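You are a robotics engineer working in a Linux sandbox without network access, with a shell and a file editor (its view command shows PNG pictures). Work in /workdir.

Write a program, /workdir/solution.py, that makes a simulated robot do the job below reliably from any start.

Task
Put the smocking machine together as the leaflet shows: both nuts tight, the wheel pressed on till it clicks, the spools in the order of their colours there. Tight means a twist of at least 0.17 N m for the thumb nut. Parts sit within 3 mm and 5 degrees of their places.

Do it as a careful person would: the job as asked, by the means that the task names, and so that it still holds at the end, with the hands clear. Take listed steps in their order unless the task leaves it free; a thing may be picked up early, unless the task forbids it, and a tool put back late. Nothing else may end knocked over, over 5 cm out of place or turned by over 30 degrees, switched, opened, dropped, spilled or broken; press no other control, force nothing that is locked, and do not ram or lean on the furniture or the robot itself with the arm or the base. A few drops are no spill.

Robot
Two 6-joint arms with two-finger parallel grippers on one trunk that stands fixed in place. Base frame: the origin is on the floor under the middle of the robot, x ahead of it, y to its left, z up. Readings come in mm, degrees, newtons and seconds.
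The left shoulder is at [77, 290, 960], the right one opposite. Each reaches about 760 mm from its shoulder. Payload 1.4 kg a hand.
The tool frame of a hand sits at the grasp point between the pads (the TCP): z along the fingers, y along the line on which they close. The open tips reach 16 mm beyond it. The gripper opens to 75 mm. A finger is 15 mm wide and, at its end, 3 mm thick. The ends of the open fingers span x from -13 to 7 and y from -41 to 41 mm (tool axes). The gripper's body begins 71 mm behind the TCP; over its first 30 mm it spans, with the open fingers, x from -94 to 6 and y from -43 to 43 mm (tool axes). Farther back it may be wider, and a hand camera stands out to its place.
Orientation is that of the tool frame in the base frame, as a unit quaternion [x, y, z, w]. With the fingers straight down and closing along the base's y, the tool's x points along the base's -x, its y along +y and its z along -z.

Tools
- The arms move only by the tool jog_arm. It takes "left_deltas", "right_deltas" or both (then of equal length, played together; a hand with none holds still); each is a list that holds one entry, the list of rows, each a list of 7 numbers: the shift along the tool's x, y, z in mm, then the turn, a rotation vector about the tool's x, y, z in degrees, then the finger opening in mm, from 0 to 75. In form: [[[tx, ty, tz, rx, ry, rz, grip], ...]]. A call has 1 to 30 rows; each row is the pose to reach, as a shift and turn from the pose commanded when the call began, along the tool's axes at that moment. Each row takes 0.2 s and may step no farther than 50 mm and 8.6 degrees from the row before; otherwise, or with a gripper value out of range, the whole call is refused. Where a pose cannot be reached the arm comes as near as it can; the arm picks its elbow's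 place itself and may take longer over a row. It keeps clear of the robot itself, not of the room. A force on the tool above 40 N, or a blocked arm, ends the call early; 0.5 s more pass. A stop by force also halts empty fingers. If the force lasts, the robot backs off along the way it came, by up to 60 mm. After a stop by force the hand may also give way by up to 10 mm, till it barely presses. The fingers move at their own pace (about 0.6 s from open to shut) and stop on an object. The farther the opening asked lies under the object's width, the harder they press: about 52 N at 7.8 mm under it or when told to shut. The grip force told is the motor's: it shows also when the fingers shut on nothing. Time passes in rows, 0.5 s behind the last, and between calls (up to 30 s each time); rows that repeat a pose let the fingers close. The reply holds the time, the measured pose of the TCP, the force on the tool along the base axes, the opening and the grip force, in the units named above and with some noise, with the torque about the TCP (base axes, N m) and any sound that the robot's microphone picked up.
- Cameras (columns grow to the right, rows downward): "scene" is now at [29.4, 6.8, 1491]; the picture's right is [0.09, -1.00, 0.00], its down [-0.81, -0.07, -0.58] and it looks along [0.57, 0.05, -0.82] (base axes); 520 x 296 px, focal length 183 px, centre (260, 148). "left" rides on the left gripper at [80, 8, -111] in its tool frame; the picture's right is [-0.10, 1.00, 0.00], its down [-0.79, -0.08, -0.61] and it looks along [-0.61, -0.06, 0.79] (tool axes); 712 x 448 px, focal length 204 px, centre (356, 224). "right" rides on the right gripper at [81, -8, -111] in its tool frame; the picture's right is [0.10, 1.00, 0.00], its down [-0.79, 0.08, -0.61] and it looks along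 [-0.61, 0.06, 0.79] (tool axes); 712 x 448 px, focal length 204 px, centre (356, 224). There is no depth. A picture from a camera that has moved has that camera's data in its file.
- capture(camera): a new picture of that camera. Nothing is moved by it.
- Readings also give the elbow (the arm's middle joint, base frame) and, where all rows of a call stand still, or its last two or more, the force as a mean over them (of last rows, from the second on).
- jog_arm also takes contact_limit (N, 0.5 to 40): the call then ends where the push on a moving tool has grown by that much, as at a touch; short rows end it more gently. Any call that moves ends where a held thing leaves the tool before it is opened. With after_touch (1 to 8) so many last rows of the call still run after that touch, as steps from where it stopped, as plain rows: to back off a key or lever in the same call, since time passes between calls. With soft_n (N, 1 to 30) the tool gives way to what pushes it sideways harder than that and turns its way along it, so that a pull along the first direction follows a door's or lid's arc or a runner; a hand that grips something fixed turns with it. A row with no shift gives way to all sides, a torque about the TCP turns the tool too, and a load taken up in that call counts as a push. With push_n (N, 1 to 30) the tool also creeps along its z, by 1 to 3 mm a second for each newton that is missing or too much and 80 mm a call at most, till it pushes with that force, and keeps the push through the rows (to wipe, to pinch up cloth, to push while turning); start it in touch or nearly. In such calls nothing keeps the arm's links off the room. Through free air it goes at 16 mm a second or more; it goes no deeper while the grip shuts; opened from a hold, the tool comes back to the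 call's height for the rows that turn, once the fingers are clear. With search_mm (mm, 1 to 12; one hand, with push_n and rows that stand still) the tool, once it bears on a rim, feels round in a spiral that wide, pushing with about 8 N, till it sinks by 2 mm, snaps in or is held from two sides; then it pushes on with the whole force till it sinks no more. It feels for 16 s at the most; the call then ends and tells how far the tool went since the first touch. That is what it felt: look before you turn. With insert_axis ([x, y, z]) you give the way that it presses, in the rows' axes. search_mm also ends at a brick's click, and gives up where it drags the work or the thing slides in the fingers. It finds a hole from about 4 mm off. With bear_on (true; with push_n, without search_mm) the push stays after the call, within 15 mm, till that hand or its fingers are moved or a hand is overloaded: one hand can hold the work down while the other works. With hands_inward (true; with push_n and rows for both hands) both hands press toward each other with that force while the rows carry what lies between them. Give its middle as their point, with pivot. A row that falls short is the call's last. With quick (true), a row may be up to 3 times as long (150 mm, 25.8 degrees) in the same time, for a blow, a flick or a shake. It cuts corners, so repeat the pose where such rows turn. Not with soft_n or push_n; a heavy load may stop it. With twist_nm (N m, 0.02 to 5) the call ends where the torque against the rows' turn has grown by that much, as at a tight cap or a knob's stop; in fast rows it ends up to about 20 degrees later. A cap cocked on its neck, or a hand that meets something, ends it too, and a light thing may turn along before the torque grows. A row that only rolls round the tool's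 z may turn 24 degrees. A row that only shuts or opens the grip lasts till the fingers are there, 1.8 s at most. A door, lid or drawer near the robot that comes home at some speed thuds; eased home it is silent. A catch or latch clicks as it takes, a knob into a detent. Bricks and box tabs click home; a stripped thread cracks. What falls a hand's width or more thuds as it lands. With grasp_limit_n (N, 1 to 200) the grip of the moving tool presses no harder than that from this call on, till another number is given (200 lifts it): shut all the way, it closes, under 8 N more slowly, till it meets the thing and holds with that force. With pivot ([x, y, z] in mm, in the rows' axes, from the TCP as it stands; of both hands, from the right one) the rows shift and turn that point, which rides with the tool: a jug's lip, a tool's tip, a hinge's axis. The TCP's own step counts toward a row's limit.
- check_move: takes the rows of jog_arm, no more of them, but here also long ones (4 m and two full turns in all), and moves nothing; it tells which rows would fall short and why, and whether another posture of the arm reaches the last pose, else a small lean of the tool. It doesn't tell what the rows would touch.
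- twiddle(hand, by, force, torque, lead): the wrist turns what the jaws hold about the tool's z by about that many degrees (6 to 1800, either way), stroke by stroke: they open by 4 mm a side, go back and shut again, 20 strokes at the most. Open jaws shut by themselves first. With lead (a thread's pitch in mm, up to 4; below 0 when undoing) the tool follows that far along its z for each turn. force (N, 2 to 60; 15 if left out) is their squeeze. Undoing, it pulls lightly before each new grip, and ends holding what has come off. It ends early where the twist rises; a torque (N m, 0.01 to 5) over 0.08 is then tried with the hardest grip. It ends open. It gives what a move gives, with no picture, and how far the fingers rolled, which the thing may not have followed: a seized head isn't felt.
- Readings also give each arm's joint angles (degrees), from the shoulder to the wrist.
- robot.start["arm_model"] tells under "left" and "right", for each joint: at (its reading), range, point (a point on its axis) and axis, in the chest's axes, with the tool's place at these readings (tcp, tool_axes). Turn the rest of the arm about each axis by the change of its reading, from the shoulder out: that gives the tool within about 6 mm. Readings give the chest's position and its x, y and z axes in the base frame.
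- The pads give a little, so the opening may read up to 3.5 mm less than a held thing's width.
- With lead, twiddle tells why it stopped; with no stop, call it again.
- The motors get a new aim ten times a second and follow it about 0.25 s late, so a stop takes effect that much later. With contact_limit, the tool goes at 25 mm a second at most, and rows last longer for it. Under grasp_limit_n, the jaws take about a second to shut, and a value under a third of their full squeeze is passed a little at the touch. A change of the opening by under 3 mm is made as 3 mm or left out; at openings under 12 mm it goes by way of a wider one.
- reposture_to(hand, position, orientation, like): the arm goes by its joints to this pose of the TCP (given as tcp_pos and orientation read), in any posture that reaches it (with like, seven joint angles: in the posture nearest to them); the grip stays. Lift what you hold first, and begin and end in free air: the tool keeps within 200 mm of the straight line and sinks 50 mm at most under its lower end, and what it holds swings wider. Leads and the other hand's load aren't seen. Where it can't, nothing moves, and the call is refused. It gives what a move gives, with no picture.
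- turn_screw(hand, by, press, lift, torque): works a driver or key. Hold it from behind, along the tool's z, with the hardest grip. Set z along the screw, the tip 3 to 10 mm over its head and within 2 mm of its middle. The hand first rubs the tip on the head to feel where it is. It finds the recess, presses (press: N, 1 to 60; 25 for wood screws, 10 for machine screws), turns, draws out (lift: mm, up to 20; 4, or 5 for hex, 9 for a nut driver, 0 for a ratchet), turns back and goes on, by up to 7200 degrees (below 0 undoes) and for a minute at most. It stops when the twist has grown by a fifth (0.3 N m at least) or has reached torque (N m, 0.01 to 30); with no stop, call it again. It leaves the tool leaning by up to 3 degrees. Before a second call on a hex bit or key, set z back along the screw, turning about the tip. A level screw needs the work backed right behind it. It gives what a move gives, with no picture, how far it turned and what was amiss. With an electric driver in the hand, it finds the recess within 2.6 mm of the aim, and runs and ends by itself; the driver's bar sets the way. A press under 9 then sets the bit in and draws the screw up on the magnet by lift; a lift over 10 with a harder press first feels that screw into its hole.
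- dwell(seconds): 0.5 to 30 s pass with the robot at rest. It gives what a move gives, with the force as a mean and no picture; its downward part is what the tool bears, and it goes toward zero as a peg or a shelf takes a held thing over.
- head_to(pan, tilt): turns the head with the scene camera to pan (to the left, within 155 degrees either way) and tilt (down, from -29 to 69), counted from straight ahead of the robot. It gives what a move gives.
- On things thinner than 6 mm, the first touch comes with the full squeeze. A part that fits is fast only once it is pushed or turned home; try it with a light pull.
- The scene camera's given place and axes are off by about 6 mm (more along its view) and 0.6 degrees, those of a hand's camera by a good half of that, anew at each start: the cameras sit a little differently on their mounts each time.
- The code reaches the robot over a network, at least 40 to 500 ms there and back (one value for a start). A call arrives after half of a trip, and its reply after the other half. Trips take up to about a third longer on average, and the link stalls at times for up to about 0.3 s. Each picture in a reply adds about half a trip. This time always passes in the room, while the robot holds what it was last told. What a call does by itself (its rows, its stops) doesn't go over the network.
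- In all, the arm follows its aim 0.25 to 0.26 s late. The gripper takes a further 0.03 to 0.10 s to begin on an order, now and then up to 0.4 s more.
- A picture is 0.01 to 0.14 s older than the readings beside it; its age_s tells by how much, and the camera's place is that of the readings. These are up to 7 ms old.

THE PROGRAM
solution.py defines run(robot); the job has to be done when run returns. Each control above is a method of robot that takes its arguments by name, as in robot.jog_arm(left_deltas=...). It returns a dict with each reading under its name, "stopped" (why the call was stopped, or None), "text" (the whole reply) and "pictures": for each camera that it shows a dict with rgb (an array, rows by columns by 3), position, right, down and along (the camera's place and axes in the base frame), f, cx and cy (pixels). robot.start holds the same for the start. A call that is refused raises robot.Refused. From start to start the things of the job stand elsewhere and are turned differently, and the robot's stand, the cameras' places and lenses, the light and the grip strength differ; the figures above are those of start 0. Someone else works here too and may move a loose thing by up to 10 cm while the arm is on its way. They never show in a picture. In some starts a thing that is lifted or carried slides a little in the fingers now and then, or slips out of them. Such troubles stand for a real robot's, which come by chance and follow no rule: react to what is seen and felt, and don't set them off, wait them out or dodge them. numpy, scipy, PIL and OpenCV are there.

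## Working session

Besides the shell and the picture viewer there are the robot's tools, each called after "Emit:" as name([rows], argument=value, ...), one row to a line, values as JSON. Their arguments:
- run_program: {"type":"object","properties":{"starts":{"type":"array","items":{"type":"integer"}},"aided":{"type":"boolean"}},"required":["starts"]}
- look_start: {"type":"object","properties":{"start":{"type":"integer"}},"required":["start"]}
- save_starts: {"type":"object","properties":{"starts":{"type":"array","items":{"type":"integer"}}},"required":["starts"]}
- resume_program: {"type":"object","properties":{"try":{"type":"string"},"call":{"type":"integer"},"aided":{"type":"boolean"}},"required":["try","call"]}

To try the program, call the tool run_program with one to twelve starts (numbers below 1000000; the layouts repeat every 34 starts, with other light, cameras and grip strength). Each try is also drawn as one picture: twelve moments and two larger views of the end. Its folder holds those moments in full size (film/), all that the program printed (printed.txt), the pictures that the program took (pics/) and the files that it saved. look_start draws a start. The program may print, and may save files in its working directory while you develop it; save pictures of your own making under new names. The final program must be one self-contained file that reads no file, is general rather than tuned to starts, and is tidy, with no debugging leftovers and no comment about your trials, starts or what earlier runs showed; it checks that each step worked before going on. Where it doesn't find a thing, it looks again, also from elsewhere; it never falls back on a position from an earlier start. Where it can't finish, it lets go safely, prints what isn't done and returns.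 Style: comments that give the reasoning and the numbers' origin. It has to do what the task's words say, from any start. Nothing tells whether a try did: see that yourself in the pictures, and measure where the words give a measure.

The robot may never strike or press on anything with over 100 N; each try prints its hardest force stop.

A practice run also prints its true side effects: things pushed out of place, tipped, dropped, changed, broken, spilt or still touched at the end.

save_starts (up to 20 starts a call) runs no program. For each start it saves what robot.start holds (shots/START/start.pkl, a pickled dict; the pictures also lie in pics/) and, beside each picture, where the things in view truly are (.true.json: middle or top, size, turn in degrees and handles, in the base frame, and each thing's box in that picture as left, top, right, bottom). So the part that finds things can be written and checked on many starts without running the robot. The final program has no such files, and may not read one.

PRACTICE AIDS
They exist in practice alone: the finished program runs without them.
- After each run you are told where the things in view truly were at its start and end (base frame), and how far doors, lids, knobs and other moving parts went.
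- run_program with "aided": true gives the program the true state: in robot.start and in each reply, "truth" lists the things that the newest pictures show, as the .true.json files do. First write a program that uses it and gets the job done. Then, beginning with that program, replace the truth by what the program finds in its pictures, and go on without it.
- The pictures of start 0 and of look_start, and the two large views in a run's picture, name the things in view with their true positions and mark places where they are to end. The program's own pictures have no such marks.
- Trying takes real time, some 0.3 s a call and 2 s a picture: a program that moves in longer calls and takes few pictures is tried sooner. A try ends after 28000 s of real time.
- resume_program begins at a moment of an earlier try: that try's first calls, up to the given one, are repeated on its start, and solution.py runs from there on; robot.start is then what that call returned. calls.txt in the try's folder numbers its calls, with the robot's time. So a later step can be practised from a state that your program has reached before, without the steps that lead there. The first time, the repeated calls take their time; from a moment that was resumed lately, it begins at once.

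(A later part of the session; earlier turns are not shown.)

```bash
cd /workdir && cat /tmp/pc.txt | cut -c1-220; for r in 214 230 221; do echo "== $r"; grep -n "TROUBLE" runs/033_start$r/trace.txt | head -2; n=$(grep -n "TROUBLE" runs/033_start$r/trace.txt | head -1 | cut -d: -f1); sed -n "$((n-5)),$((n+22))p" runs/033_start$r/trace.txt | cut -c1-170; done
```

```text
20 10l 1l 4r 12lr 3l 6r 2r 2l 2r<r t45 95 c6>(r1) 6r<l t45 95 c6>(r1) 3r<b1.4 [ 0.28 -0.77 -0.57]>(r2) 0l 3l 1l 1l 2l top(r4) views 10/10 4/4 10/14 40s
22 3l 0l 1r 5l 2l 1r 1r 4l 0r<r t25 140 c3>(r0) 0l<l t25 140 c3>(r0) 3r<b1.3 [ 0.12 -0.7  -0.71]>(r2) 0l 0l 0l 0l 0l top(r1) views 10/10 4/4 14/14 34s
23 7l 1l 5r 13lr 3l 7r 12lr 2l 2r<r t45 95 c6>(r1) 7r<l t45 95 c6>(r1) 3r<b1.4 [ 0.24 -0.66 -0.71]>(r3) 1l 0l 1l 12l 13lr top(r4) views 10/10 4/4 9/14 79s
24 2l 0l 3r 4l 2l 4r 3l ? 1r<r t40 105 c5>(r1) 2l<l t35 125 c4>(r0) 3r<b1.4 [ 0.   -0.64 -0.77]>(r2) 0l 1l 0l 0l 0l top(r1) views 10/10 4/4 13/14 29s
25 11lr 1l 4r 12lr 4l 6r 13lr 17ll 2r<r t45 95 c6>(r1) 22rl<l t45 95 c6>(r1) 3r<b1.5 [ 0.24 -0.66 -0.71]>(r2) 0l 0l 1l 1l 2l top(r4) views 10/10 4/4 9/14 107s
27 11l 1l 1r 11lr 3l 2r 11lr 2l 1r<r t35 125 c4>(r0) 3r<l t40 105 c5>(r1) 3r<b1.4 [ 0.12 -0.7  -0.71]>(r1) 0l 0l 1l 1l 2l top(r1) views 10/10 4/4 14/14 56s
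28 9lr 2l 1r 8r 4l 1r 9r ? 0r<r t30 135 c3>(r0) 2r<r t40 100 c5>(r1) 3r<b1.0 [ 0.12 -0.7  -0.71]>(r0) 0r 0r 1l 3l 5l top(r1) views 10/10 4/4 13/14 59s
30 3l 0l 1r 5l 2l 1r 4l 27ll 0r<r t25 140 c3>(r0) 3l<l t25 140 c3>(r0) 3r<b1.3 [ 0.12 -0.7  -0.71]>(r2) 0l 0l 0l 0l 0l top(r1) views 10/10 4/4 14/14 81s
32 11lr 1l 4r 14lr 3l 7r 14lr 5l 2r<r t45 95 c6>(r1) 7r<l t45 95 c6>(r1) 3r<b1.6 [ 0.24 -0.66 -0.71]>(r2) 0l 0l 1l 1l 2l top(r4) views 10/10 4/4 9/14 446s
33 2r 2l 1r 11lr 4l 0r 2r 1r 0r<r t15 140 c3>(r0) 0r<r t25 135 c3>(r0) 3r<b0.9 [ 0.12 -0.7  -0.71]>(r0) 1l 0r 0r 2r 7l top(r0) views 10/10 4/4 13/14 278s
10 3l 0l 0r 6l 16ll 0r 1r 16rl 0r<r t15 140 c2>(r0) 1l<l t15 140 c3>(r0) 3r<b1.1 [ 0.12 -0.7  -0.71]>(r1) 0l 0l 0l 0l 0l top(r0) views 10/10 4/4 14/14 211s
17 0l 0l 1r 3l 2l 1r 1l 1l 0r<r t20 140 c3>(r0) 6l<l t15 140 c2>(r0) 3r<b1.4 [ 0.12 -0.7  -0.71]>(r2) 0l 0l 0l 0l 0l top(r0) views 10/10 4/4 14/14 70s
== 214
357:TROUBLE left top strap the top strap is not where it was 257 644.6
387:TROUBLE left top strap the top strap is not where it was 279 712.7
sits top strap 0.91 231 [ 0.31 -0.46 -0.15 -0.08  0.02 -0.16] [0.91 0.88 0.59] [ 24.99 -84.51 824.31]
DONE right top strap 254 626.4
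===== top strap [-218.87   42.65  744.41] left 15.0 to [ 25.21  85.49 824.31] call 254
look left 0.49 1002 0.49 1002 [ 0.44 -0.55 -0.06 -0.16 -0.24  0.07]
sight top strap 0.17 49 [ 0.41 -0.38 -0.    0.01  0.02 -1.54] #257 T(-0.5 0.7 -0.4)
TROUBLE left top strap the top strap is not where it was 257 644.6
  base 0.67 1215 [ 0.37 -0.77  0.  ] [ 0.47 -0.25 -0.07]
look left 0.84 1215 0.75 2430 [-0.24 -0.18  0.23 -0.    0.02 -0.12]
  base 0.68 1316 [-0.43 -0.02  0.06] [ 0.04 -0.27 -0.01]
look left 0.85 1141 0.74 2435 [ 0.46  0.13  0.06 -0.05  0.06  0.03]
  base 0.76 1491 [-0.34  0.21 -0.  ] [ 0.13 -0.04 -0.07]
look right 0.88 1125 0.80 2601 [ 0.74 -0.49 -0.01  0.06  0.03 -0.07]
  base 0.70 1230 [-0.15  0.   -0.07] [ 0.32 -0.25 -0.14]
look right 0.84 1459 0.77 2699 [ 0.17  0.06  0.3  -0.01  0.03  0.12]
sits top roller 0.63 967 [-0.02 -0.65 -0.46  0.17  0.01  0.29] [0.63 0.58 0.63] [ 25.47  -0.28 813.01]
sits cheek 0.73 403 [-0.82 -0.19  1.49 -0.29  0.48 -0.62] [0.73] [ 25.36 -85.28 753.01]
sits cheek 0.78 846 [-0.53  0.61 -0.34  0.34  0.04  0.16] [0.78] [ 25.57  84.72 753.01]
sits drive roller 0.72 446 [ 0.46  1.15  2.87  0.87  0.01 -0.07] [0.72 0.7  0.68] [ 25.47  -0.28 787.01]
  base 0.76 1223 [-0.35 -0.11 -0.1 ] [ 0.12 -0.36 -0.17]
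look right 0.88 1085 0.80 2292 [ 0.43 -0.85 -0.47 -0.2   0.22 -0.06]
  base 0.72 1626 [-0.3   0.12  0.01] [ 0.16 -0.13 -0.06]
look right 0.89 1144 0.78 2752 [ 0.71 -0.46  0.32  0.01  0.04 -0.12]
  base 0.74 1783 [-0.5  -0.15  0.04] [-0.03 -0.4  -0.03]
look right 0.86 1416 0.79 3198 [ 0.23  1.02  0.12  0.    0.14 -0.02]
sits drive roller 0.71 669 [-0.56 -2.73  3.13  2.04  0.    0.13] [0.69 0.7  0.71] [ 25.47  -0.28 787.01]
sits bearing block 0.75 255 [-0.55 -0.08  0.28 -0.7  -0.04  0.36] [0.75] [ 25.36 -85.28 800.01]
sits bearing block 0.68 237 [-0.06 -0.18 -0.99 -0.34  0.33 -0.18] [0.68] [ 25.57  84.72 800.01]
sits top roller 0.80 1310 [ 0.14 -0.67 -0.69  0.03 -0.09 -0.03] [0.8  0.77 0.74] [ 25.47  -0.28 813.01]
== 230
389:TROUBLE left top strap the top strap is not where it was 274 659.4
424:TROUBLE left top strap the top strap is not where it was 300 737.2
look left 0.87 866 0.81 2538 [ 2.33 -0.07 -1.01 -0.19 -0.55  0.23]
sight top strap 0.88 226 [ 0.33 -0.04 -0.02 -0.    0.19  0.02] #272 T(-0.5 0.4 -0.3)
  miss [-2.55  0.02  0.62]
look left 0.86 895 0.80 2468 [ 1.59 -0.61 -0.96 -0.13 -0.48  0.01]
sight top strap 0.30 80 [-0.06  0.18 -0.   -0.    0.   -0.11] #274 T(-0.4 0.2 -0.3)
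TROUBLE left top strap the top strap is not where it was 274 659.4
  base 0.71 1179 [ 0.04 -0.35 -0.18] [-0.05 -0.24 -0.01]
look left 0.90 2043 0.82 3227 [ 0.38  0.47 -0.23  0.02  0.01  0.08]
  base 0.75 1430 [-0.01 -0.24 -0.19] [-0.1  -0.12 -0.03]
look left 0.89 1315 0.80 2711 [-0.13 -0.02  0.09  0.01 -0.02 -0.15]
  base 0.72 1437 [ 0.2  -0.14 -0.2 ] [ 0.11 -0.02 -0.04]
look right 0.87 1112 0.78 2540 [-0.2   0.19  0.38  0.01 -0.    0.04]
  base 0.70 1274 [ 0.17 -0.24 -0.19] [ 0.07 -0.13 -0.02]
look right 0.83 1498 0.76 2755 [-0.08  0.24  0.17  0.04 -0.07  0.06]
sits top roller 0.71 880 [ 0.22 -1.13 -1.35  0.02  0.03  0.01] [0.7  0.67 0.71] [ 24.9    0.18 812.96]
sits cheek 0.77 358 [-1.26 -0.79 -0.36 -0.48  0.8  -0.35] [0.77] [ 25.15 -84.82 752.96]
sits cheek 0.82 757 [-0.49  0.26 -0.32  0.16  0.03 -0.18] [0.82] [ 24.66  85.18 752.96]
sits drive roller 0.71 526 [ 0.49  4.32  2.97 -0.3   0.   -0.2 ] [0.66 0.71 0.59] [ 24.9    0.18 786.96]
  base 0.68 1675 [-0.   -0.27 -0.21] [-0.1  -0.16 -0.05]
look left 0.88 1480 0.76 3140 [-0.21  0.85  0.01  0.09  0.28  0.08]
  base 0.70 1545 [ 0.05 -0.14 -0.18] [-0.04 -0.02 -0.02]
look left 0.91 1136 0.77 2661 [-0.01  0.07 -0.07  0.06  0.02 -0.06]
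  base 0.60 1502 [ 0.01  0.26 -0.06] [-0.08  0.37  0.1 ]
look left 0.91 1029 0.69 2520 [-0.54 -0.24  0.48  0.14  0.09 -0.12]
sits drive roller 0.61 617 [ 0.5  -1.32 -0.11 -1.68 -0.   -0.23] [0.61 0.61 0.58] [ 24.9    0.18 786.96]
sits bearing block 0.69 210 [-1.36 -0.05  0.6   2.07 -0.38 -1.22] [0.69] [ 25.15 -84.82 799.96]
sits bearing block 0.67 328 [ 0.02  0.18 -0.55 -1.21  0.84 -0.3 ] [0.67] [ 24.66  85.18 799.96]
sits top roller 0.78 1346 [ 0.04 -1.13 -0.2   0.09  0.01 -0.17] [0.78 0.7  0.69] [ 24.9    0.18 812.96]
== 221
549:TROUBLE left thumb nut the thumb nut is not where it was 383 991.8
578:TROUBLE left thumb nut the thumb nut is not where it was 399 1041.1
===== thumb nut [-213.87  103.99  746.78] left 2.0 to [ 41.62  84.67 835.49] call 380
  base 0.75 484 [ 1.23 -0.09 -0.38] [ 1.26 -0.39 -0.44]
look left 0.85 1683 0.82 2164 [ 0.47 -0.32 -0.94 -0.18 -0.44 -0.12]
  flip 0.03 0.03
sight thumb nut 0.03 5 [-0.12  1.37  0.   -0.   -0.01 -0.  ] #383 T(1.0 -1.4 0.2)
TROUBLE left thumb nut the thumb nut is not where it was 383 991.8
  base 0.67 1214 [-1.01  0.08  0.42] [ 0.25 -0.3  -0.03]
look left 0.88 2032 0.79 3251 [-0.18 -0.02  0.42  0.08 -0.01 -0.05]
  base 0.75 1505 [-0.5   0.06  0.03] [-0.25 -0.24  0.  ]
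look left 0.87 1259 0.80 2762 [ 0.48  0.07  0.55 -0.05  0.07  0.05]
  base 0.67 1595 [-0.56  0.53  0.04] [-0.31  0.23  0.02]
look right 0.84 897 0.72 2496 [ 0.36 -0.03 -0.28  0.04 -0.04 -0.02]
  base 0.71 1118 [ 0.31 -0.07 -0.1 ] [ 0.    0.15 -0.08]
look right 0.84 1009 0.76 2102 [-0.39 -0.08  0.15 -0.08  0.08  0.06]
sits top roller 0.65 800 [-0.52 -0.43  0.01  0.51  0.01  0.5 ] [0.65 0.58 0.65] [ 24.69   0.24 812.99]
tipped -84.75280843156547 0.72 1431 [-0.12 -0.4   0.53 -0.27 -0.2  -0.14] [-0.41 -0.05  0.58]
sits cheek 0.73 291 [-0.47 -0.68  0.7  -0.78  0.2   0.31] [0.73] [ 24.71 -84.76 752.99]
sits cheek 0.82 334 [-0.44 -0.12  0.12  0.11  0.09 -0.02] [0.82] [ 24.66  85.24 752.99]
sits drive roller 0.56 542 [ 1.02  4.02  0.72 -2.84 -0.01 -0.53] [0.53 0.56 0.54] [ 24.69   0.24 786.99]
sits bearing block 0.65 213 [-0.25 -0.08  0.09 -0.37  0.37  1.06] [0.65] [ 24.71 -84.76 799.99]
sits bearing block 0.70 190 [-0.3  -0.3   0.14 -1.96 -0.31  0.44] [0.7] [ 24.66  85.24 799.99]
sits top roller 0.65 800 [-0.52 -0.43  0.01  0.51  0.01  0.5 ] [0.65 0.58 0.65] [ 24.69   0.24 812.99]
sits top strap 0.80 534 [-0.32 -0.08  0.41  0.56 -0.89 -0.65] [0.8] [ 24.71 -84.76 824.29]
sits top strap 0.83 556 [-0.55 -0.3   0.44  0.61 -0.14  0.06] [0.83] [ 24.66  85.24 824.29]
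sits thumb nut 0.73 382 [-0.39 -0.18  0.64 -1.2   1.77  0.02] [0.73 0.73 0.49] [ 41.21 -84.75 835.49]
look left 0.91 1491 0.88 1931 [ 0.43 -0.   -0.77 -0.18 -0.26  0.1 ]
  base 0.84 1210 [ 0.29 -0.51  0.12] [-0.02 -0.29  0.14]
look left 0.86 857 0.85 2075 [ 0.56 -0.29 -0.39 -0.26 -0.17 -0.02]
```

```bash
cd /workdir && cat dev/pic.py v.py; python dev/pic.py 033_start214 257; cp /tmp/a.png /tmp/a1.png;  python dev/pic.py 033_start230 272 274; cp /tmp/a.png /tmp/a2.png; python dev/pic.py 033_start221 383; python v.py /tmp/b.png 1 /tmp/a1.png /tmp/a.png c=2;  python v.py /tmp/c.png 1 /tmp/b.png /tmp/a2.png c=1
```

```text
import sys,glob,pickle,re,os
def pics(run):
    """call number -> picture file"""
    d=glob.glob('/workdir/runs/'+run+'*')[0]
    calls=[int(l.split()[0]) for l in open(d+'/calls.txt') if l.strip().endswith('capture')]
    files=sorted((f for f in glob.glob(d+'/pics/*.png') if not os.path.basename(f).startswith('000')),key=lambda f:int(os.path.basename(f).split('_')[0]))
    return calls,files
if __name__=='__main__':
    calls,files=pics(sys.argv[1])
    if len(calls)!=len(files): print(len(calls),len(files),[os.path.basename(f) for f in files[:8]],calls[:8],file=sys.stderr)
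    m=dict(zip(calls[::-1],files[::-1]))
    for a in sys.argv[2:]:
        n,*c=a.split(':'); print(':'.join([m[int(n)]]+c))
import sys,cv2,numpy as np
# v.py out scale file[:x0,y0,x1,y1] ...   (hand pictures are shown upright)
out=sys.argv[1]; sc=float(sys.argv[2]); ims=[]
cols=None
for a in sys.argv[3:]:
    if a.startswith('c='): cols=int(a[2:]); continue
    f,*c=a.split(':')
    im=cv2.imread(f)
    if im.shape[1]==712: im=im[::-1,::-1]
    if c:
        x0,y0,x1,y1=map(int,c[0].split(',')); im=im[y0:y1,x0:x1]
    ims.append(cv2.resize(im,None,fx=sc,fy=sc,interpolation=cv2.INTER_CUBIC))
cols=cols or (1 if len(ims)==1 else 2)
H=max(i.shape[0] for i in ims);W=max(i.shape[1] for i in ims)
R=-(-len(ims)//cols); M=np.zeros((R*H,cols*W,3),np.uint8)
for k,i in enumerate(ims): M[k//cols*H:k//cols*H+i.shape[0],k%cols*W:k%cols*W+i.shape[1]]=i
cv2.imwrite(out,M)
/workdir/runs/033_start214/pics/294_left.png
/workdir/runs/033_start230/pics/310_left.png
/workdir/runs/033_start230/pics/312_left.png
/workdir/runs/033_start221/pics/432_left.png
```

```bash
cd /workdir; ls; wc -l src/*; python v.py /tmp/a.png 1 runs/033_start214/pics/294_left.png runs/033_start230/pics/310_left.png runs/033_start230/pics/312_left.png runs/033_start221/pics/432_left.png c=2
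```

```text
__pycache__
build.py
dev
explib.py
kin.py
old
pics
runs
shots
solution.py
src
start0
tab.py
v.py
      0 src/__pycache__
     96 src/a_geom.py
     94 src/b_joints.py
    124 src/c_shape.py
    278 src/d_parts.py
    264 src/e_find.py
    217 src/e_view.py
     54 src/f_board.py
     67 src/f_hand.py
    309 src/g_arm.py
     46 src/h_leaflet.py
    166 src/i_plan.py
    161 src/j_carry.py
    196 src/k_seat.py
    118 src/l_nut.py
     62 src/m_wheel.py
    116 src/n_search.py
    342 src/o_job.py
   2710 totalwc: src/__pycache__: Is a directory
```

View /tmp/a.png

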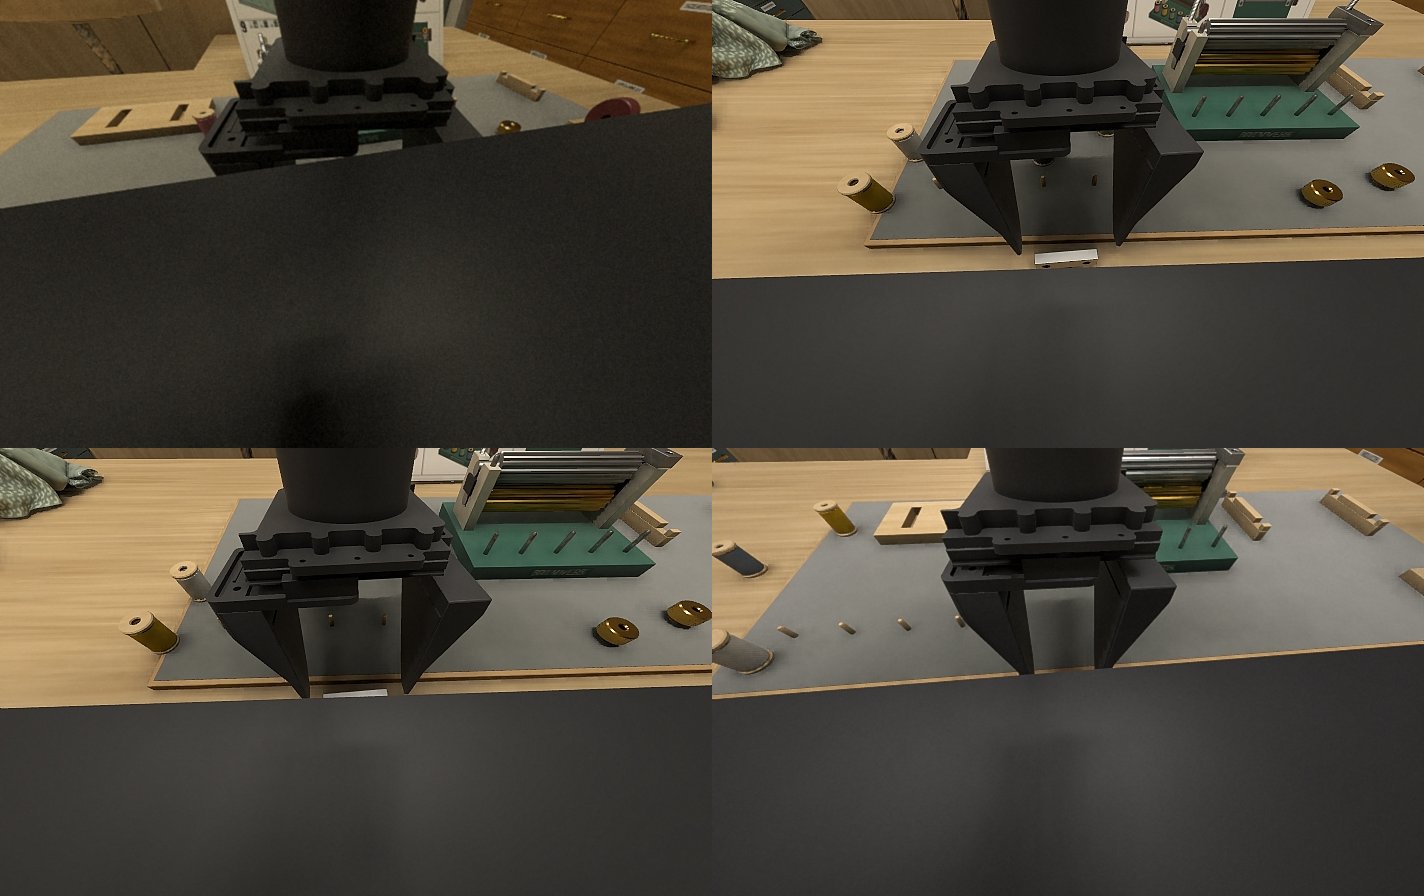

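```bash
cd /workdir; cat src/a_geom.py src/b_joints.py src/i_plan.py
```

```text
import itertools

import cv2
import numpy as np
from scipy.spatial import ConvexHull
from scipy.spatial.transform import Rotation

# ----------------------------------------------------------------------------
# Poses: 4 x 4 matrices, millimetres and degrees
# ----------------------------------------------------------------------------

X, Y, Z = np.eye(3)


def unit(v):
    v = np.asarray(v, float)
    return v / np.maximum(np.linalg.norm(v, axis=-1, keepdims=True), 1e-12)


def norm(v):
    return float(np.linalg.norm(v))


def wrap(angle, period=360.0):
    return (angle + period / 2) % period - period / 2


def rot(axis, degrees=1.0):
    """Rotation matrix of the rotation vector axis * degrees."""
    return cv2.Rodrigues(np.radians(np.asarray(axis, float) * degrees))[0]


def rotvec(R):
    return Rotation.from_matrix(R[:3, :3]).as_rotvec(degrees=True)


def pose(p=(0, 0, 0), R=None):
    T = np.eye(4)
    T[:3, 3] = p
    if R is not None:
        T[:3, :3] = R
    return T


def inv(T):
    return pose(-T[:3, :3].T @ T[:3, 3], T[:3, :3].T)


def apply(T, points):
    """The points moved by the pose T; an array of poses gives a set of points for each."""
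    if T.ndim > 2:
        return np.asarray(points, float) @ T[..., :3, :3].swapaxes(-1, -2) + T[..., None, :3, 3]
    return np.asarray(points, float) @ T[:3, :3].T + T[:3, 3]


def nudge(T, step):
    """T shifted by step[:3] and turned about its own origin by step[3:], both in the outer axes."""
    return pose(T[:3, 3] + step[:3], rot(step[3:]) @ T[:3, :3])


def gap(T, ref):
    """The step that nudges ref to T."""
    return np.r_[T[:3, 3] - ref[:3, 3], rotvec(T[:3, :3] @ ref[:3, :3].T)]


def shifted(T, by):
    return pose(by) @ T


def turned(T, about, R):
    """T turned by R round the point `about`."""
    return pose(about + R @ (T[:3, 3] - about), R @ T[:3, :3])


def heading(v):
    return float(np.degrees(np.arctan2(v[1], v[0])))


def angle_between(a, b):
    return float(np.degrees(np.arccos(np.clip(unit(a) @ unit(b), -1, 1))))


def swing(a, b):
    """The smallest rotation that takes direction a to direction b."""
    axis = np.cross(unit(a), unit(b))
    if norm(axis) < 1e-9:
        axis = np.cross(a, X if abs(unit(a)[0]) < 0.9 else Y)
    return rot(unit(axis), angle_between(a, b))


def box_corners(lo, hi):
    return np.array(list(itertools.product(*zip(lo, hi))), float)


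def trace(*words):  # DEV
    with open("trace.txt", "a") as f: print(*[np.array2string(w, precision=2, suppress_small=True, max_line_width=200) if isinstance(w, np.ndarray) else w for w in words], file=f)  # DEV
from a_geom import *
# ----------------------------------------------------------------------------
# Kinematics. Lengths and ranges are those of the robot's arm model; side is 1 for the left arm, -1 for the right
# ----------------------------------------------------------------------------

DOWN = np.diag([-1.0, 1.0, -1.0])  # the tool's axes with the fingers straight down
UPPER_ARM, FOREARM, WRIST, HAND = np.array([[0, 0, 264], [245, 0, 60], [0, 0, -74], [-44, 0, -166.3]])
SHOULDER_OUT = 20.0
# The hand's outermost points in the tool frame: the gripper's rail, the fingers' tip and back, the wrist, the camera.
HAND_BULK = np.vstack([box_corners((-85, -54, -70), (0, 54, -48)), (7, 0, 16), (-35, 0, -14), (-64, 0, -140), (92, 0, -130)])
# The ranges that are planned with, a few degrees inside the true ones. The elbow is straight at 14 degrees, and near
# that the arm loses its way; 38 costs only 11 mm of reach. Short moves that follow the plan may go on by the OVERRUN.
JOINT_RANGE = np.array([[-148, 173], [-88, 118], [38, 175], [-85, 85], [5, 175], [-116, 116]], float)
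OVERRUN = np.array([3, 3, 14, 5, 5, 4])


def pointing(p, azimuth, tilt):
    """The tool at p, its fingers tilted from straight down toward the azimuth, closing along a level line."""
    return pose(p, rot(Z, azimuth) @ rot(Y, -tilt) @ DOWN)


def shoulder(side):
    return np.array([60.0, 300.0 * side, 960.0])


def spin(k, degrees):
    """Rotations about the k-th coordinate axis, for one angle or an array of them."""
    R, i, j = np.zeros((*np.shape(degrees), 3, 3)), (k + 1) % 3, (k + 2) % 3
    cos, sin = np.cos(np.radians(degrees)), np.sin(np.radians(degrees))
    R[..., k, k], R[..., i, i], R[..., j, j], R[..., j, i], R[..., i, j] = 1, cos, cos, sin, -sin
    return R


def chain(side, q):
    """The tool's pose at the joint angles q (one set or many), and each joint's axis and a point on it."""
    a = spin(2, -side * q[..., 0])
    b = a @ spin(1, q[..., 1])
    c = b @ spin(1, q[..., 2] - 90)
    d = c @ spin(1, q[..., 3] - 90)
    e = d @ spin(0, side * (q[..., 4] - 90))
    f = e @ spin(2, side * q[..., 5])
    none = a @ np.zeros(3)
    points = shoulder(side) + np.cumsum([none, a @ X * SHOULDER_OUT, b @ UPPER_ARM, c @ FOREARM, d @ WRIST, none], axis=0)
    T = np.zeros((*q.shape[:-1], 4, 4))
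    T[..., :3, :3], T[..., :3, 3], T[..., 3, 3] = f @ DOWN, points[-1] + f @ HAND, 1
    return T, np.array([-side * a @ Z, a @ Y, a @ Y, a @ Y, side * d @ X, side * e @ Z]), points


def forward(side, q):
    return chain(side, q)[0]


def jacobian(side, q, offset=0.0):
    """Shift (mm) and turn (degrees) of the point at this offset from the TCP, for a degree of each joint."""
    T, axes, points = chain(side, q)
    return np.c_[np.radians(np.cross(axes, T[:3, 3] + offset - points)), axes].T


def backward(side, T):
    """The joint angles for one tool pose or an array of them. Beyond reach, the elbow comes out straight."""
    f = T[..., :3, :3] @ DOWN
    wrist = T[..., :3, 3] - f @ HAND - shoulder(side)
    pan = np.arctan2(wrist[..., 1], wrist[..., 0])
    cos, sin = np.cos(pan)[..., None], np.sin(pan)[..., None]
    ahead, across = cos * f[..., 0, :] + sin * f[..., 1, :], cos * f[..., 1, :] - sin * f[..., 0, :]
    pitch = np.arctan2(ahead[..., 2], f[..., 2, 2])
    lean, roll = -np.arcsin(np.clip(across[..., 2], -1, 1)), np.arctan2(across[..., 0], across[..., 1])
    out = np.hypot(wrist[..., 0], wrist[..., 1]) - SHOULDER_OUT - WRIST[2] * np.sin(pitch)
    up = wrist[..., 2] - WRIST[2] * np.cos(pitch)
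    upper, fore = norm(UPPER_ARM), norm(FOREARM)
    bend = np.arccos(np.clip((out ** 2 + up ** 2 - upper ** 2 - fore ** 2) / (2 * upper * fore), -1, 1))
    lift = np.arctan2(out, up) - np.arctan2(fore * np.sin(bend), upper + fore * np.cos(bend))
    elbow = bend + np.arctan2(FOREARM[2], FOREARM[0])
    q = [-side * pan, lift, elbow, pitch - lift - elbow + np.pi, np.pi / 2 + side * lean, side * roll]
    return np.degrees(np.stack(q, -1))


def body_room(q):
    """By how many mm the hand stays outside the 40 mm that the robot keeps clear round the beam that carries its arms,
    and round its shoulders (as measured with check_move). The arms mirror each other."""
    x, y, z = np.moveaxis(apply(forward(1, q), HAND_BULK), -1, 0)
    beam = np.linalg.norm(np.maximum([x - 134, np.abs(y) - 417, z - 852], 0), axis=0)
    return np.minimum(beam, np.hypot(x - 60, y - 300) - 36).min(-1) - 40


def spare(q, overrun=0):
    """Degrees left to the nearest end of a joint's range; near the robot's body, 2 mm count as one."""
    joints = (np.minimum(q - JOINT_RANGE[:, 0], JOINT_RANGE[:, 1] - q) + overrun).min(-1)
    return np.minimum(joints, 3 + body_room(q) / 2 + np.min(overrun))


def cramp(left):
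    """The cost of a posture with that many degrees to spare: slight at first, steep where corrections run out of room."""
    return (np.maximum(22 - left, 0) / 12) ** 2 + (np.maximum(10 - left, 0) / 2) ** 2
from h_leaflet import *
# ----------------------------------------------------------------------------
# Choosing the arm and the grasp, and the stops on the way where one grasp does not serve both ends
# ----------------------------------------------------------------------------

# From the wrist's pitch joint to the fingertips. A push along this line does not bend the soft wrist.
STIFF_LINE = unit([44, 0, 256])
HOVER = 12.0  # mm over a part from which it is looked at
LEEWAY = 1.5  # mm of the hand's margins that are given up as a last resort
PICK_ROOM, RELEASE_ROOM = 8.0, 5.0  # mm by which the fingers open past a part's width, at the least


class Station:
    """A pose in which a part is taken or left, and what each way of holding it there costs (inf: can't be done).
    way: the line along which it comes and goes; care: how much a stiff push along that line matters;
    askew: degrees by which the fingers turn the part round the upright as they shut; sides: the arms that may serve it;
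    shunned: poses of the tool that have failed there."""

    def __init__(self, kind, T, way=Z * 30, room=PICK_ROOM, care=1.0, leeway=LEEWAY, askew=0, sides=(1, -1), shunned=()):
        self.kind, self.T, self.way, self.room, self.care, self.leeway = kind, T, way, room, care, leeway
        self.sides, self.shunned = sides, shunned
        self.tools = (T @ kind.alike)[:, None] @ kind.grasps  # by likeness of the part and by grasp
        if askew:
            tips = apply(self.tools, [TIP_MIDDLE])[..., 0, :]
            self.tools = pose(R=rot(Z, askew)) @ self.tools
            self.tools[..., :3, 3] += tips - apply(self.tools, [TIP_MIDDLE])[..., 0, :]
        self.costs, self.checked = None, False

    def rate(self, arms, relief):
        self.costs = np.full((len(arms), *self.tools.shape[:2]), np.inf)
        like, grasp = np.nonzero((self.tools[..., 2, 2] < -0.35) & (np.abs(self.tools[..., 2, 1]) < 0.55))
        tools = self.tools[like, grasp]
        clear = self.clearance(relief, tools, grasp, rough=True) >= -self.leeway
        like, grasp, tools = like[clear], grasp[clear], tools[clear]
        off_line = np.degrees(np.arccos(np.clip(-(tools[:, :3, :3] @ STIFF_LINE) @ unit(self.way), -1, 1)))
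        cost = self.kind.costs[grasp] / 2 + self.care * (off_line / 40) ** 2 + 12 * tools[:, 2, 1] ** 2
        for T in self.shunned:  # alike: the fingers close along the same line, within 20 degrees and 20 mm
            cost += 10 * (np.abs(tools[:, :3, 1] @ T[:3, 1]) > 0.94) * (np.linalg.norm(tools[:, :3, 3] - T[:3, 3], axis=1) < 20)
        over = tools.copy()
        over[:, 2, 3] += self.rise(tools) + HOVER
        for costs, arm in zip(self.costs, arms):
            q = arm.joints(np.array([tools, shifted(tools, self.way), over]))
            left = spare(q).min(0)
            # The straighter the elbow, the more the hand scatters toward and away from the shoulder.
            strain = cramp(left) + self.care * (np.maximum(70 - q[0, :, 2], 0) / 40) ** 2
            costs[like, grasp] = np.where((left > 2) & (arm.side in self.sides), cost + strain, np.inf)
        return self

    def rise(self, tools):
        """How far the fingertips have to rise to be level with the part's top."""
        return apply(self.T, self.kind.corners)[:, 2].max() - apply(tools, [TIP_MIDDLE])[..., 0, 2]

    def clearance(self, relief, tools, grasp, **options):
        """The fingers sweep from the part's width out to the opening that lets it in."""
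        clearance = np.zeros(len(tools))
        for width in np.unique(self.kind.widths[grasp]):
            for some in np.array_split(np.flatnonzero(self.kind.widths[grasp] == width), len(tools) // 200 + 1):
                clearance[some] = np.min([HAND_CLOUD.clearance(relief, tools[some], width + more, **options)
                                          for more in np.linspace(0, self.room, int(self.room // 9) + 2)], axis=0)
        return clearance

    def check(self, relief):
        """Strikes out what the rough check let through, and marks down what passes narrowly."""
        like, grasp = np.nonzero(np.isfinite(self.costs).any(0))
        tools = self.tools[like, grasp]
        for wider, cost in ((3, 0.7), (1, 1.8)):
            narrow = self.clearance(relief, tools, grasp, wider=wider) < 0
            like, grasp, tools = like[narrow], grasp[narrow], tools[narrow]
            self.costs[:, like, grasp] += cost
        clearance = self.clearance(relief, tools, grasp)
        self.costs[:, like, grasp] += np.select([clearance >= 0, clearance >= -self.leeway], [0, 13 - 4 * clearance], np.inf)
        self.checked = True
        return self


class Move:
    """One carry: the arm, the grasp's number, the part's pose (of its likenesses) at both ends, and the tool's pose
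    in the part's frame and the fingers' least room before they shut."""

    def __init__(self, arms, start, end):
        total = start.costs.min(1) + end.costs.min(1)
        k, self.grasp = np.unravel_index(total.argmin(), total.shape)
        self.arm, self.cost, self.end = arms[k], total.min(), end
        first, last = (s.costs[k, :, self.grasp].argmin() for s in (start, end))
        self.taken, self.left = start.T @ start.kind.alike[first], end.T @ end.kind.alike[last]
        self.approach, self.room = inv(self.taken) @ start.tools[first, self.grasp], start.room


def pick_station(thing, arms, relief):
    """The station at which a loose part is taken. Where no hand can come square to it, one may come askew and wider
    open; a light part follows the shutting fingers."""
    def station(**options):
        return Station(thing.kind, thing.T, shunned=thing.missed, **options).rate(arms, relief).check(relief)

    square = station()
    if square.costs.min() < 14 or thing.kind.weight > 0.5:
        return square
    others = [station(room=2 * PICK_ROOM, askew=angle) for angle in (-28, 28)]
    return min([square] + others, key=lambda s: s.costs.min() + 10 * (s is not square))


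def free_spots(radius, relief, arms, count):
    """Places on the mat with room all round a part of that radius: the best few for each arm, and for both."""
    x, y = np.meshgrid(np.arange(-170, 110, 10.0), np.arange(-380, 381, 10.0))
    spots = np.c_[x.ravel(), y.ravel(), np.full(x.size, MAT)]
    inside = ((spots[:, :2] > BOARD[0] + radius + 12) & (spots[:, :2] < BOARD[1] - radius - 12)).all(1)
    crowding = sum(relief.height(spots, radius + room) > MAT + 1 for room in (8, 16, 25, 40, 60))
    spots, crowding = spots[inside & (crowding < 5)], crowding[inside & (crowding < 5)]
    # An arm has the widest choice of postures some 380 mm from its shoulder.
    reach = [np.abs(np.linalg.norm((spots - apply(arm.site, shoulder(arm.side)))[:, :2], axis=1) - 380) for arm in arms]
    return spots[sorted({k for r in reach + [np.max(reach, axis=0)] if len(r) for k in distinct(-r - 30 * crowding, spots, 60, count)})]


def stops(kind, relief, arms, count):
    """Stations at which a part may be put down on the way. It may be let go leaning a little, and drops flat."""
    if kind in ROLLERS:  # on the mat it would roll away
        yield Station(kind, dict(HOLDERS)[kind]).rate(arms, relief)
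        return
    for rest in kind.rests:
        footprint = (kind.corners @ rest.T)[:, :2]
        middle = (footprint.min(0) + footprint.max(0)) / 2
        turns = 1 if kind.round and abs(rest[2, 2]) > 0.9 else 12 if len(kind.flips) > 1 else 24
        for spot, k in itertools.product(free_spots(int(np.linalg.norm(footprint - middle, axis=1).max()), relief, arms, count), range(turns)):
            R = rot(Z, 15 * k)
            yield Station(kind, kind.resting(R @ rest, *spot - R @ np.r_[middle, 0]), care=1.5, leeway=0).rate(arms, relief)


def next_move(thing, goal, arms, relief):
    """The first carry of the cheapest series, of three at most, that brings the part to the goal station."""
    start = pick_station(thing, arms, relief)
    goal.rate(arms, relief).check(relief)
    direct, extra = Move(arms, start, goal), 9.0  # what one more carry costs
    if direct.cost < extra + 3:
        return direct
    between = list(stops(thing.kind, relief, arms, 1))
    while between:
        first, last = (s.costs.min(1).ravel() for s in (start, goal))
        costs = np.array([s.costs.min(1).ravel() for s in between])
        to, onward = (costs + first).min(1) + extra, (costs + last).min(1)
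        second = (costs + onward[:, None]).min(0) + extra
        totals = np.array([to + onward, to + (costs + second).min(1)])
        hops, k = np.unravel_index(totals.argmin(), totals.shape)
        if totals.min() >= direct.cost:
            break
        series = [k, (costs + costs[k] + onward[:, None]).min(1).argmin()][:hops + 1]
        if all(between[n].checked for n in series):
            move = Move(arms, start, between[k])
            move.cost = totals.min()
            return move
        for n in series:
            if not between[n].checked:
                between[n].check(relief)
    if not np.isfinite(direct.cost):
        raise Trouble("no grasp brings the %s to its place" % thing.kind.name)
    return direct


def move_aside(start, arms, relief):
    """The cheapest carry from the start station to any free spot, if it can be the usual way up."""
    for count in (1, 5):
        moves = [Move(arms, start, stop) for stop in stops(start.kind, relief, arms, count)]
        for move in sorted(moves, key=lambda m: m.cost - 4 * start.kind.upright(m.end.T))[:20]:
            move = Move(arms, start, move.end.check(relief))
            if np.isfinite(move.cost):
                return move
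    raise Trouble("there is no way to put the %s aside" % start.kind.name)
```

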